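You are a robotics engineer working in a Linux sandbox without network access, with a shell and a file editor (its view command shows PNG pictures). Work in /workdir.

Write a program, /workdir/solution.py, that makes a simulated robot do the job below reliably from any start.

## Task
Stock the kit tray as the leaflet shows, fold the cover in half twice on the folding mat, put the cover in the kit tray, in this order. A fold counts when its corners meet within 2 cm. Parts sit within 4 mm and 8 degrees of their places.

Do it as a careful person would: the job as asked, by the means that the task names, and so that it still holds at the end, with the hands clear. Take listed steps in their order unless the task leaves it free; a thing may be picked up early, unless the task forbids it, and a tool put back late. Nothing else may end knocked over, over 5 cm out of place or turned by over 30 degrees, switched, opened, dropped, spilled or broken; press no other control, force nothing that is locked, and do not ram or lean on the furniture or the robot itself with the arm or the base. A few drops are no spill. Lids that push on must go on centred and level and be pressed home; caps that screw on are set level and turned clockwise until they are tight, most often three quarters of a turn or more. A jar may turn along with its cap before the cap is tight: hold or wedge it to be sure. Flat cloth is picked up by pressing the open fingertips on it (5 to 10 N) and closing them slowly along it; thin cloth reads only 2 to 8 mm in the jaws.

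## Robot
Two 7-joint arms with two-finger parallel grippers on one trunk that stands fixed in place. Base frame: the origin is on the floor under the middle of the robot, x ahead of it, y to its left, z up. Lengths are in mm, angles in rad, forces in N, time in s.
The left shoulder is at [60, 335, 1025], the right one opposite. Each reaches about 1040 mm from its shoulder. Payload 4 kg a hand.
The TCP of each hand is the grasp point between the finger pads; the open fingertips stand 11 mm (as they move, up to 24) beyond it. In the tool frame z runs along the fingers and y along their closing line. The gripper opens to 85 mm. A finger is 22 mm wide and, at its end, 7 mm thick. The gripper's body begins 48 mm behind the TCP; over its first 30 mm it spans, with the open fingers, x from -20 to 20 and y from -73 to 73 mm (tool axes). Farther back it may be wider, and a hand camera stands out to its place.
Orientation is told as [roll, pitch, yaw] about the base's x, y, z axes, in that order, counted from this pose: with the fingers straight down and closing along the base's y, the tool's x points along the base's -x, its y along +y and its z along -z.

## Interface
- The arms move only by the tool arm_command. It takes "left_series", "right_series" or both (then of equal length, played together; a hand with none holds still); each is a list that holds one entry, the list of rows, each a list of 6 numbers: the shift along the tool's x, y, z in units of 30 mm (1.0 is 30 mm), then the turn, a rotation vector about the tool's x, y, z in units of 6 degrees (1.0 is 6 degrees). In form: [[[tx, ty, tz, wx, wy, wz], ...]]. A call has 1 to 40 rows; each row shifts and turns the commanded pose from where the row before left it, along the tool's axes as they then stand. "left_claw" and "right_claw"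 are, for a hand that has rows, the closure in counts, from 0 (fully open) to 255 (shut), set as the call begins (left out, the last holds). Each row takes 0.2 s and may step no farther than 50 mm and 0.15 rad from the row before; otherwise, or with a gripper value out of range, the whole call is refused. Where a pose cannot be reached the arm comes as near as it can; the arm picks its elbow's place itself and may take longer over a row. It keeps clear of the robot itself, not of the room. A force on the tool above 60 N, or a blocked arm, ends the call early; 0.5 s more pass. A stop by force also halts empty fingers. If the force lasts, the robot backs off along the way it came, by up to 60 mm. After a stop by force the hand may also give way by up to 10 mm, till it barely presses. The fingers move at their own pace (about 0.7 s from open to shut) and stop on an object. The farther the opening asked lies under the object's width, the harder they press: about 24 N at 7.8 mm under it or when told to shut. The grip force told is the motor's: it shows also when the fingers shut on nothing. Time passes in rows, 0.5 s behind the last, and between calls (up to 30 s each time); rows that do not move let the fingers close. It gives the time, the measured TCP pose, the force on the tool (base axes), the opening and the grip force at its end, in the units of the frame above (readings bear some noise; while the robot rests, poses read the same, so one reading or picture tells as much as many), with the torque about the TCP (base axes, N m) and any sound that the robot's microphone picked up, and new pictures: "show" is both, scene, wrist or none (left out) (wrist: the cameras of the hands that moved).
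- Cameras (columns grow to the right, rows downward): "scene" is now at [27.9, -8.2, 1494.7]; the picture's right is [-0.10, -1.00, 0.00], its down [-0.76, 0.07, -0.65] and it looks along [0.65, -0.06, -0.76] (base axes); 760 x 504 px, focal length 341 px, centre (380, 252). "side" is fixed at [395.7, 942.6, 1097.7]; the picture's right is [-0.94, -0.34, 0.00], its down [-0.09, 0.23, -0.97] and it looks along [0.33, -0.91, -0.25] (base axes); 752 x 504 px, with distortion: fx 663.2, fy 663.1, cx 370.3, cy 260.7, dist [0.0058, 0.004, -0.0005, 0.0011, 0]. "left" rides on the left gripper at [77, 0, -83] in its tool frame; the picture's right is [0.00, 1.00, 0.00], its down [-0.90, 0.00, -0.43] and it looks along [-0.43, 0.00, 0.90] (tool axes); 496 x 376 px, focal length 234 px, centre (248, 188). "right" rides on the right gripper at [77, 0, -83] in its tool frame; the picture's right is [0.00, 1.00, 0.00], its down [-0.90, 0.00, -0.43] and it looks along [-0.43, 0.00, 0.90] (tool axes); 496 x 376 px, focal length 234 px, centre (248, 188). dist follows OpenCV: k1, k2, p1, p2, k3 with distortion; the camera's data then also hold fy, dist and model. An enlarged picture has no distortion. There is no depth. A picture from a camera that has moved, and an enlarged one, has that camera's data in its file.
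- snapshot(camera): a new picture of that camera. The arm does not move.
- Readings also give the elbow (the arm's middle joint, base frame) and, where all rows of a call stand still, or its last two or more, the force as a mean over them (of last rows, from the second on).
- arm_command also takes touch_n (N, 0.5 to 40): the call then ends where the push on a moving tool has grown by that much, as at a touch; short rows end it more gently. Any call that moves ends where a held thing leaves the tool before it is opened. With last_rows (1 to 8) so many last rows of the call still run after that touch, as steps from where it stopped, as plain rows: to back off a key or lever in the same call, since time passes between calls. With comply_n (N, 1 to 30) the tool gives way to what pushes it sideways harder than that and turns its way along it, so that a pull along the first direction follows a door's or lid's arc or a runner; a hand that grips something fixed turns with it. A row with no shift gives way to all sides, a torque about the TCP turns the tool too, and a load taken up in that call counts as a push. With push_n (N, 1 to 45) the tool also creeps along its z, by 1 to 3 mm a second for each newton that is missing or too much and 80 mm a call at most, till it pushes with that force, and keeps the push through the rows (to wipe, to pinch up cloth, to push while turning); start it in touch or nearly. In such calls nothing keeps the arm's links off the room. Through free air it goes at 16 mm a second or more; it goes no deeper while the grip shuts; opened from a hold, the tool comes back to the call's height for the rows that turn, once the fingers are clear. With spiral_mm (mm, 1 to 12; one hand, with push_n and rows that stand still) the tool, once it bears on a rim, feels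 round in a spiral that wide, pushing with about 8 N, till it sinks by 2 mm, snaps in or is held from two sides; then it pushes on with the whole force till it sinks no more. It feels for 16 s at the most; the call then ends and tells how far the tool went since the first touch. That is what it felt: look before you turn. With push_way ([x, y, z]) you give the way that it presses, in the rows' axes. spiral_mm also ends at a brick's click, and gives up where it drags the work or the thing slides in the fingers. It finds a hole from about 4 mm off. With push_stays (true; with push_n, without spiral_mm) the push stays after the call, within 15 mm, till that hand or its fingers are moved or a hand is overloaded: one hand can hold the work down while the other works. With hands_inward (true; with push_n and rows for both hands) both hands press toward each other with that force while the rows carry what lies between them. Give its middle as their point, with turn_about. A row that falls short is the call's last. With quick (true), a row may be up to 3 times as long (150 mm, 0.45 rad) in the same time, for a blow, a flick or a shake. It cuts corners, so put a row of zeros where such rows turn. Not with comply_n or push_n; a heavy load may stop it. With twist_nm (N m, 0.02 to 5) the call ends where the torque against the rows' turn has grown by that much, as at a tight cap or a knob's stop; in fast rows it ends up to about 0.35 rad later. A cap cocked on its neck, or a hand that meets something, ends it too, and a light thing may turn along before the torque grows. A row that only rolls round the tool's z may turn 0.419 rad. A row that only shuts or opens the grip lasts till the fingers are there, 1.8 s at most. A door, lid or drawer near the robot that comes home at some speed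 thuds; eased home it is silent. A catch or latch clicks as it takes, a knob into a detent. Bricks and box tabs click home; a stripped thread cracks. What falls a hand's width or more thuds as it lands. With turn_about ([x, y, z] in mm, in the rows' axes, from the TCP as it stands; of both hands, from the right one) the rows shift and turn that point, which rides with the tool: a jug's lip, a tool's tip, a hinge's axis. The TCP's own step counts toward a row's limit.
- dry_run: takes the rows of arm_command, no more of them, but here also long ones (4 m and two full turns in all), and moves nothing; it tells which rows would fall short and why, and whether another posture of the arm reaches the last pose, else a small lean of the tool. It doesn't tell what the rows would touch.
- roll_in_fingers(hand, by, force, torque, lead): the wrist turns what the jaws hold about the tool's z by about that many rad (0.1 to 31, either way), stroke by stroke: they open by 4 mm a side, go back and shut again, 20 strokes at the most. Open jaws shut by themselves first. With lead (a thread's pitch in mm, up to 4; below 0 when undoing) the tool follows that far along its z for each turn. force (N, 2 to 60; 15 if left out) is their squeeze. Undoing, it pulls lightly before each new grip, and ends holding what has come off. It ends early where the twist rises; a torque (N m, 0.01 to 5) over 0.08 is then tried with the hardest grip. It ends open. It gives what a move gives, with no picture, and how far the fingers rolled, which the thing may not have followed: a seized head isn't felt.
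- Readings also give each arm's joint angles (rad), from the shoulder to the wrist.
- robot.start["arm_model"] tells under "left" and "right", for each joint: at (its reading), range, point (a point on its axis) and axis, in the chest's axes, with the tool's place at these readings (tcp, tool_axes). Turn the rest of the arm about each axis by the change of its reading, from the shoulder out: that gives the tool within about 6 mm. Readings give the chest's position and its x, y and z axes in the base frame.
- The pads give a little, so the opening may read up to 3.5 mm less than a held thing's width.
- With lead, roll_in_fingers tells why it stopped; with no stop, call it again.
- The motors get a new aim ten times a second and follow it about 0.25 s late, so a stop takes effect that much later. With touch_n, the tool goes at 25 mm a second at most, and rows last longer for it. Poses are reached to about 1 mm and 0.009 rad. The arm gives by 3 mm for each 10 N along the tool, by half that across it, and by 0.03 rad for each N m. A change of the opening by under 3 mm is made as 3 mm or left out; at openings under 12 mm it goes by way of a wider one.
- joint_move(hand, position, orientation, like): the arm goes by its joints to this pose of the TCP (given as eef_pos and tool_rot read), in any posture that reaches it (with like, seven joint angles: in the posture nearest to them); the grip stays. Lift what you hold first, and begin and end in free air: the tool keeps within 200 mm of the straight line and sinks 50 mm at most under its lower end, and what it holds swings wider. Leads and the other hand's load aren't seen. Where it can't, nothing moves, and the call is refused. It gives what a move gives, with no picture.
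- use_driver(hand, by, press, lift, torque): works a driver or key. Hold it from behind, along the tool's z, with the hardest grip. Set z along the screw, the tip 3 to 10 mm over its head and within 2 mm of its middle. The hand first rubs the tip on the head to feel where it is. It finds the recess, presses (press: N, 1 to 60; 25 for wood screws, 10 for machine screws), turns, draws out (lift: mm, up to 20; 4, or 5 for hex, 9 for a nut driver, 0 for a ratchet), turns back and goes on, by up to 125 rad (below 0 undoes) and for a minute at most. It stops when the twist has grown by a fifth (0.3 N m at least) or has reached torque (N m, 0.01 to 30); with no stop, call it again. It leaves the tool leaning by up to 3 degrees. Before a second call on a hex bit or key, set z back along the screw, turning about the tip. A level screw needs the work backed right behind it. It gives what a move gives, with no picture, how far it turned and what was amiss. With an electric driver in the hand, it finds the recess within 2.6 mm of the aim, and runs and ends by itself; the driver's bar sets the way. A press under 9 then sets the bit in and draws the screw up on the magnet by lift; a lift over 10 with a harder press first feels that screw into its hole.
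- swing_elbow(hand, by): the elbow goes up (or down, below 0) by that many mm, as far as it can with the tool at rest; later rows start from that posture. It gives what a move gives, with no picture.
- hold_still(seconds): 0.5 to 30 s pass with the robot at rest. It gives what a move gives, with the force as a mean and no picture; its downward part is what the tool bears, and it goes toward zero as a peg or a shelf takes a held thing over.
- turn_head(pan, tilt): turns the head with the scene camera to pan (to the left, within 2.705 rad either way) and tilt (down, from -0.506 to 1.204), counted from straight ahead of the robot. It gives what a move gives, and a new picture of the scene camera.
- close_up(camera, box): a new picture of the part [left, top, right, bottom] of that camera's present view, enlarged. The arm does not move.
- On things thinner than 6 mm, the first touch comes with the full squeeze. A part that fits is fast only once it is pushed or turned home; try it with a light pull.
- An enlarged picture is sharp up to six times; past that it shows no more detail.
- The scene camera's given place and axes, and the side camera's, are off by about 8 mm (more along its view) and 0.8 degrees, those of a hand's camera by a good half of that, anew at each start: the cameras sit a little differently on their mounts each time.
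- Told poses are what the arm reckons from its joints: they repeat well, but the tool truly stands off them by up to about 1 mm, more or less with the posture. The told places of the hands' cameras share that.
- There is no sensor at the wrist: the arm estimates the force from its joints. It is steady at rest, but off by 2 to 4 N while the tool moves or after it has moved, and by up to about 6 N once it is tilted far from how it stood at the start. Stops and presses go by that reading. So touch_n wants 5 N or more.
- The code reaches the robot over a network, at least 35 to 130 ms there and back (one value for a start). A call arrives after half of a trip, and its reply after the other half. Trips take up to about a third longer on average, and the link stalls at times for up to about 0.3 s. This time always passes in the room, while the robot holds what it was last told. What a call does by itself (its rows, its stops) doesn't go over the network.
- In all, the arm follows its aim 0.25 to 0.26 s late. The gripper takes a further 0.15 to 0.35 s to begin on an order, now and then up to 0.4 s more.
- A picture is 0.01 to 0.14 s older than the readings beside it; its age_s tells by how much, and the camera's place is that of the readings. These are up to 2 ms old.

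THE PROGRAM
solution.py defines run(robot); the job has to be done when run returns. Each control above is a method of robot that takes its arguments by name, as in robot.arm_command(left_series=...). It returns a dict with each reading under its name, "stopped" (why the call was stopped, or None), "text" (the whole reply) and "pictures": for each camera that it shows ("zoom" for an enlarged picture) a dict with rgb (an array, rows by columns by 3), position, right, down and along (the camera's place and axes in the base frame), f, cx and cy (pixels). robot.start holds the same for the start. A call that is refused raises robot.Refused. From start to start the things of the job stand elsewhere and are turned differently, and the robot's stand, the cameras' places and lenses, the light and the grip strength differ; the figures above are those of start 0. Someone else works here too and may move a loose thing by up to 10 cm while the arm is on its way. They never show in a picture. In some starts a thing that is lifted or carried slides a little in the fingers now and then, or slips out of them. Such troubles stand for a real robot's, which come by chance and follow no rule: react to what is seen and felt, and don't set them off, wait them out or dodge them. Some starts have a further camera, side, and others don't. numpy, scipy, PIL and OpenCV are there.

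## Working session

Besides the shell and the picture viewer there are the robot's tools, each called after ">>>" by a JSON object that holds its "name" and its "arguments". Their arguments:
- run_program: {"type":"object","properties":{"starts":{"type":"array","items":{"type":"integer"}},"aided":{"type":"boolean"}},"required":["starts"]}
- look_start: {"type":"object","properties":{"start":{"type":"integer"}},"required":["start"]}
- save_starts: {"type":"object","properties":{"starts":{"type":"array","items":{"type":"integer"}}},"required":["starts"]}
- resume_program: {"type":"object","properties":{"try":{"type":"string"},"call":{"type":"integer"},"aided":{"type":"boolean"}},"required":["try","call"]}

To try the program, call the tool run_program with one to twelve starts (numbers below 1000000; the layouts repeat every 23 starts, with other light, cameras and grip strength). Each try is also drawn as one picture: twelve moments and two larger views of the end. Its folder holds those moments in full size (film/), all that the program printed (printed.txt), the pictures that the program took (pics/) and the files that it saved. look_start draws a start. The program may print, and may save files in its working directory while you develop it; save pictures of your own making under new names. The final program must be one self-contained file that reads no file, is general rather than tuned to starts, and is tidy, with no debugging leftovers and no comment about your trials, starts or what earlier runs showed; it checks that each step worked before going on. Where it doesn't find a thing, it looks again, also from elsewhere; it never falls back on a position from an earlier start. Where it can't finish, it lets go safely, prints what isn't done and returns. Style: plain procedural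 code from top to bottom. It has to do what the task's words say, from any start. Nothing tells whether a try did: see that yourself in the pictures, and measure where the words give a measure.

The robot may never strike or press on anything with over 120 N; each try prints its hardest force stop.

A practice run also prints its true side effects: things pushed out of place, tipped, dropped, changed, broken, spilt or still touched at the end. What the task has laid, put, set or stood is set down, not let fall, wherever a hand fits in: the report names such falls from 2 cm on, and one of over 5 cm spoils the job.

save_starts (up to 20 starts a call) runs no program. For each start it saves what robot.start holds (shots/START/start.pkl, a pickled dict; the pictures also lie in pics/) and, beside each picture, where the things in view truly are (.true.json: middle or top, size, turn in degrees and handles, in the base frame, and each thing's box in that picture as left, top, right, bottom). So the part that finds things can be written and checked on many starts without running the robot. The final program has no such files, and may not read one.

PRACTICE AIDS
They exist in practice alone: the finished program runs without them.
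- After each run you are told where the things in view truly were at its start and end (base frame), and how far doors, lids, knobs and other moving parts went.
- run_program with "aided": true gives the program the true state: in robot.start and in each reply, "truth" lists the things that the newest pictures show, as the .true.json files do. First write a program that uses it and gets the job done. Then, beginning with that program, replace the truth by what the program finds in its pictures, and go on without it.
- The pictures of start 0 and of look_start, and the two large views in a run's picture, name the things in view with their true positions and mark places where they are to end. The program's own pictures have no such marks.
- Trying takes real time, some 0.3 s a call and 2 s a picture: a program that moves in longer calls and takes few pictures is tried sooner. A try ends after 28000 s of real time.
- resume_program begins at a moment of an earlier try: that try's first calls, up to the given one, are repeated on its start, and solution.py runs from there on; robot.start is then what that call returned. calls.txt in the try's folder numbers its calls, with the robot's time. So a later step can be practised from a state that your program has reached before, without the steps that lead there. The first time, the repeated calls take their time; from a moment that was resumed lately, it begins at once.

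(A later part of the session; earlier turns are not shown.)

View /workdir/runs/057_start187/film.png

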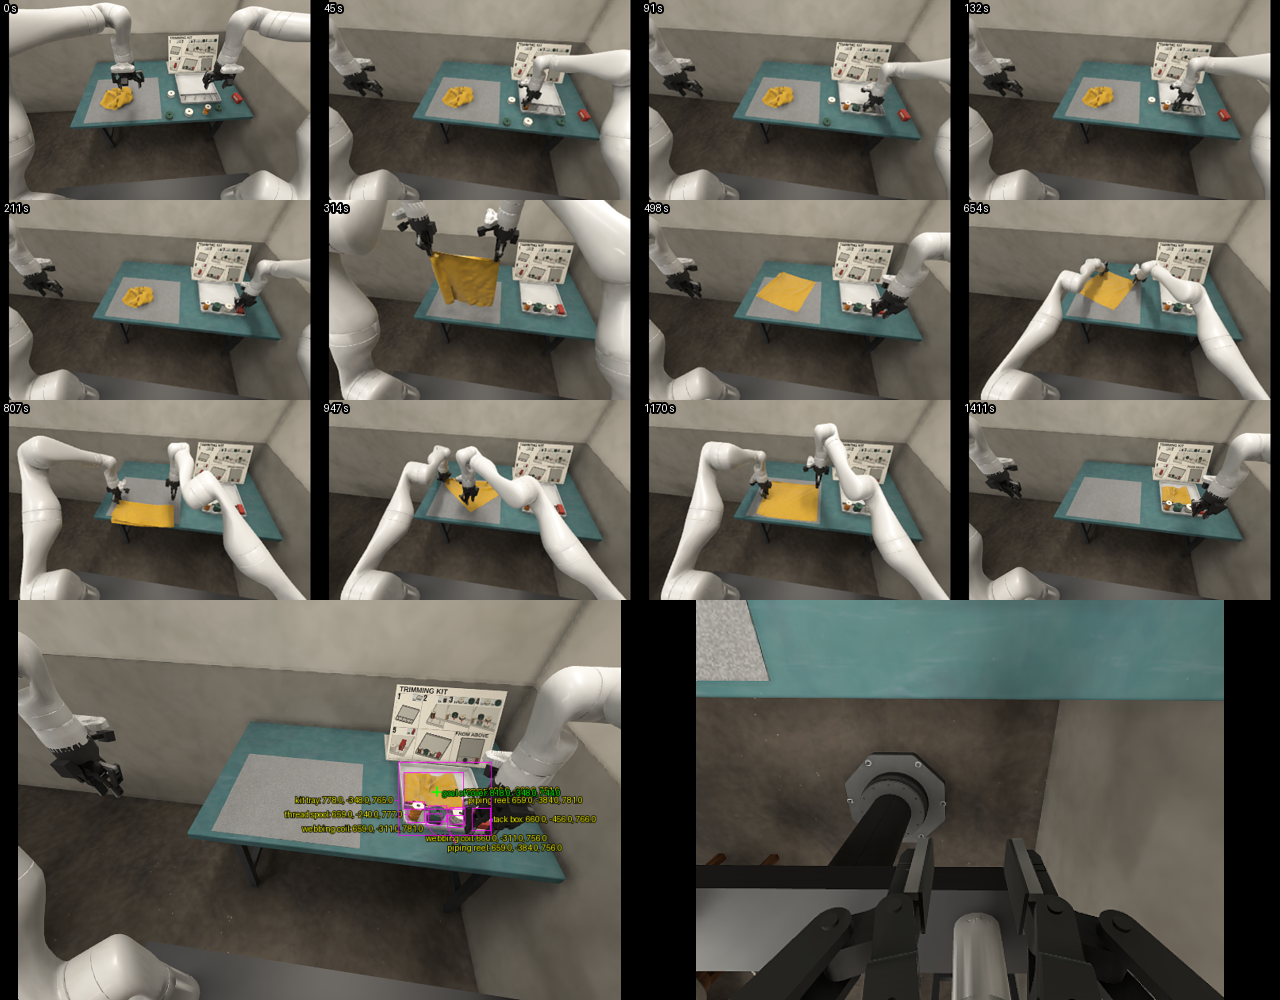

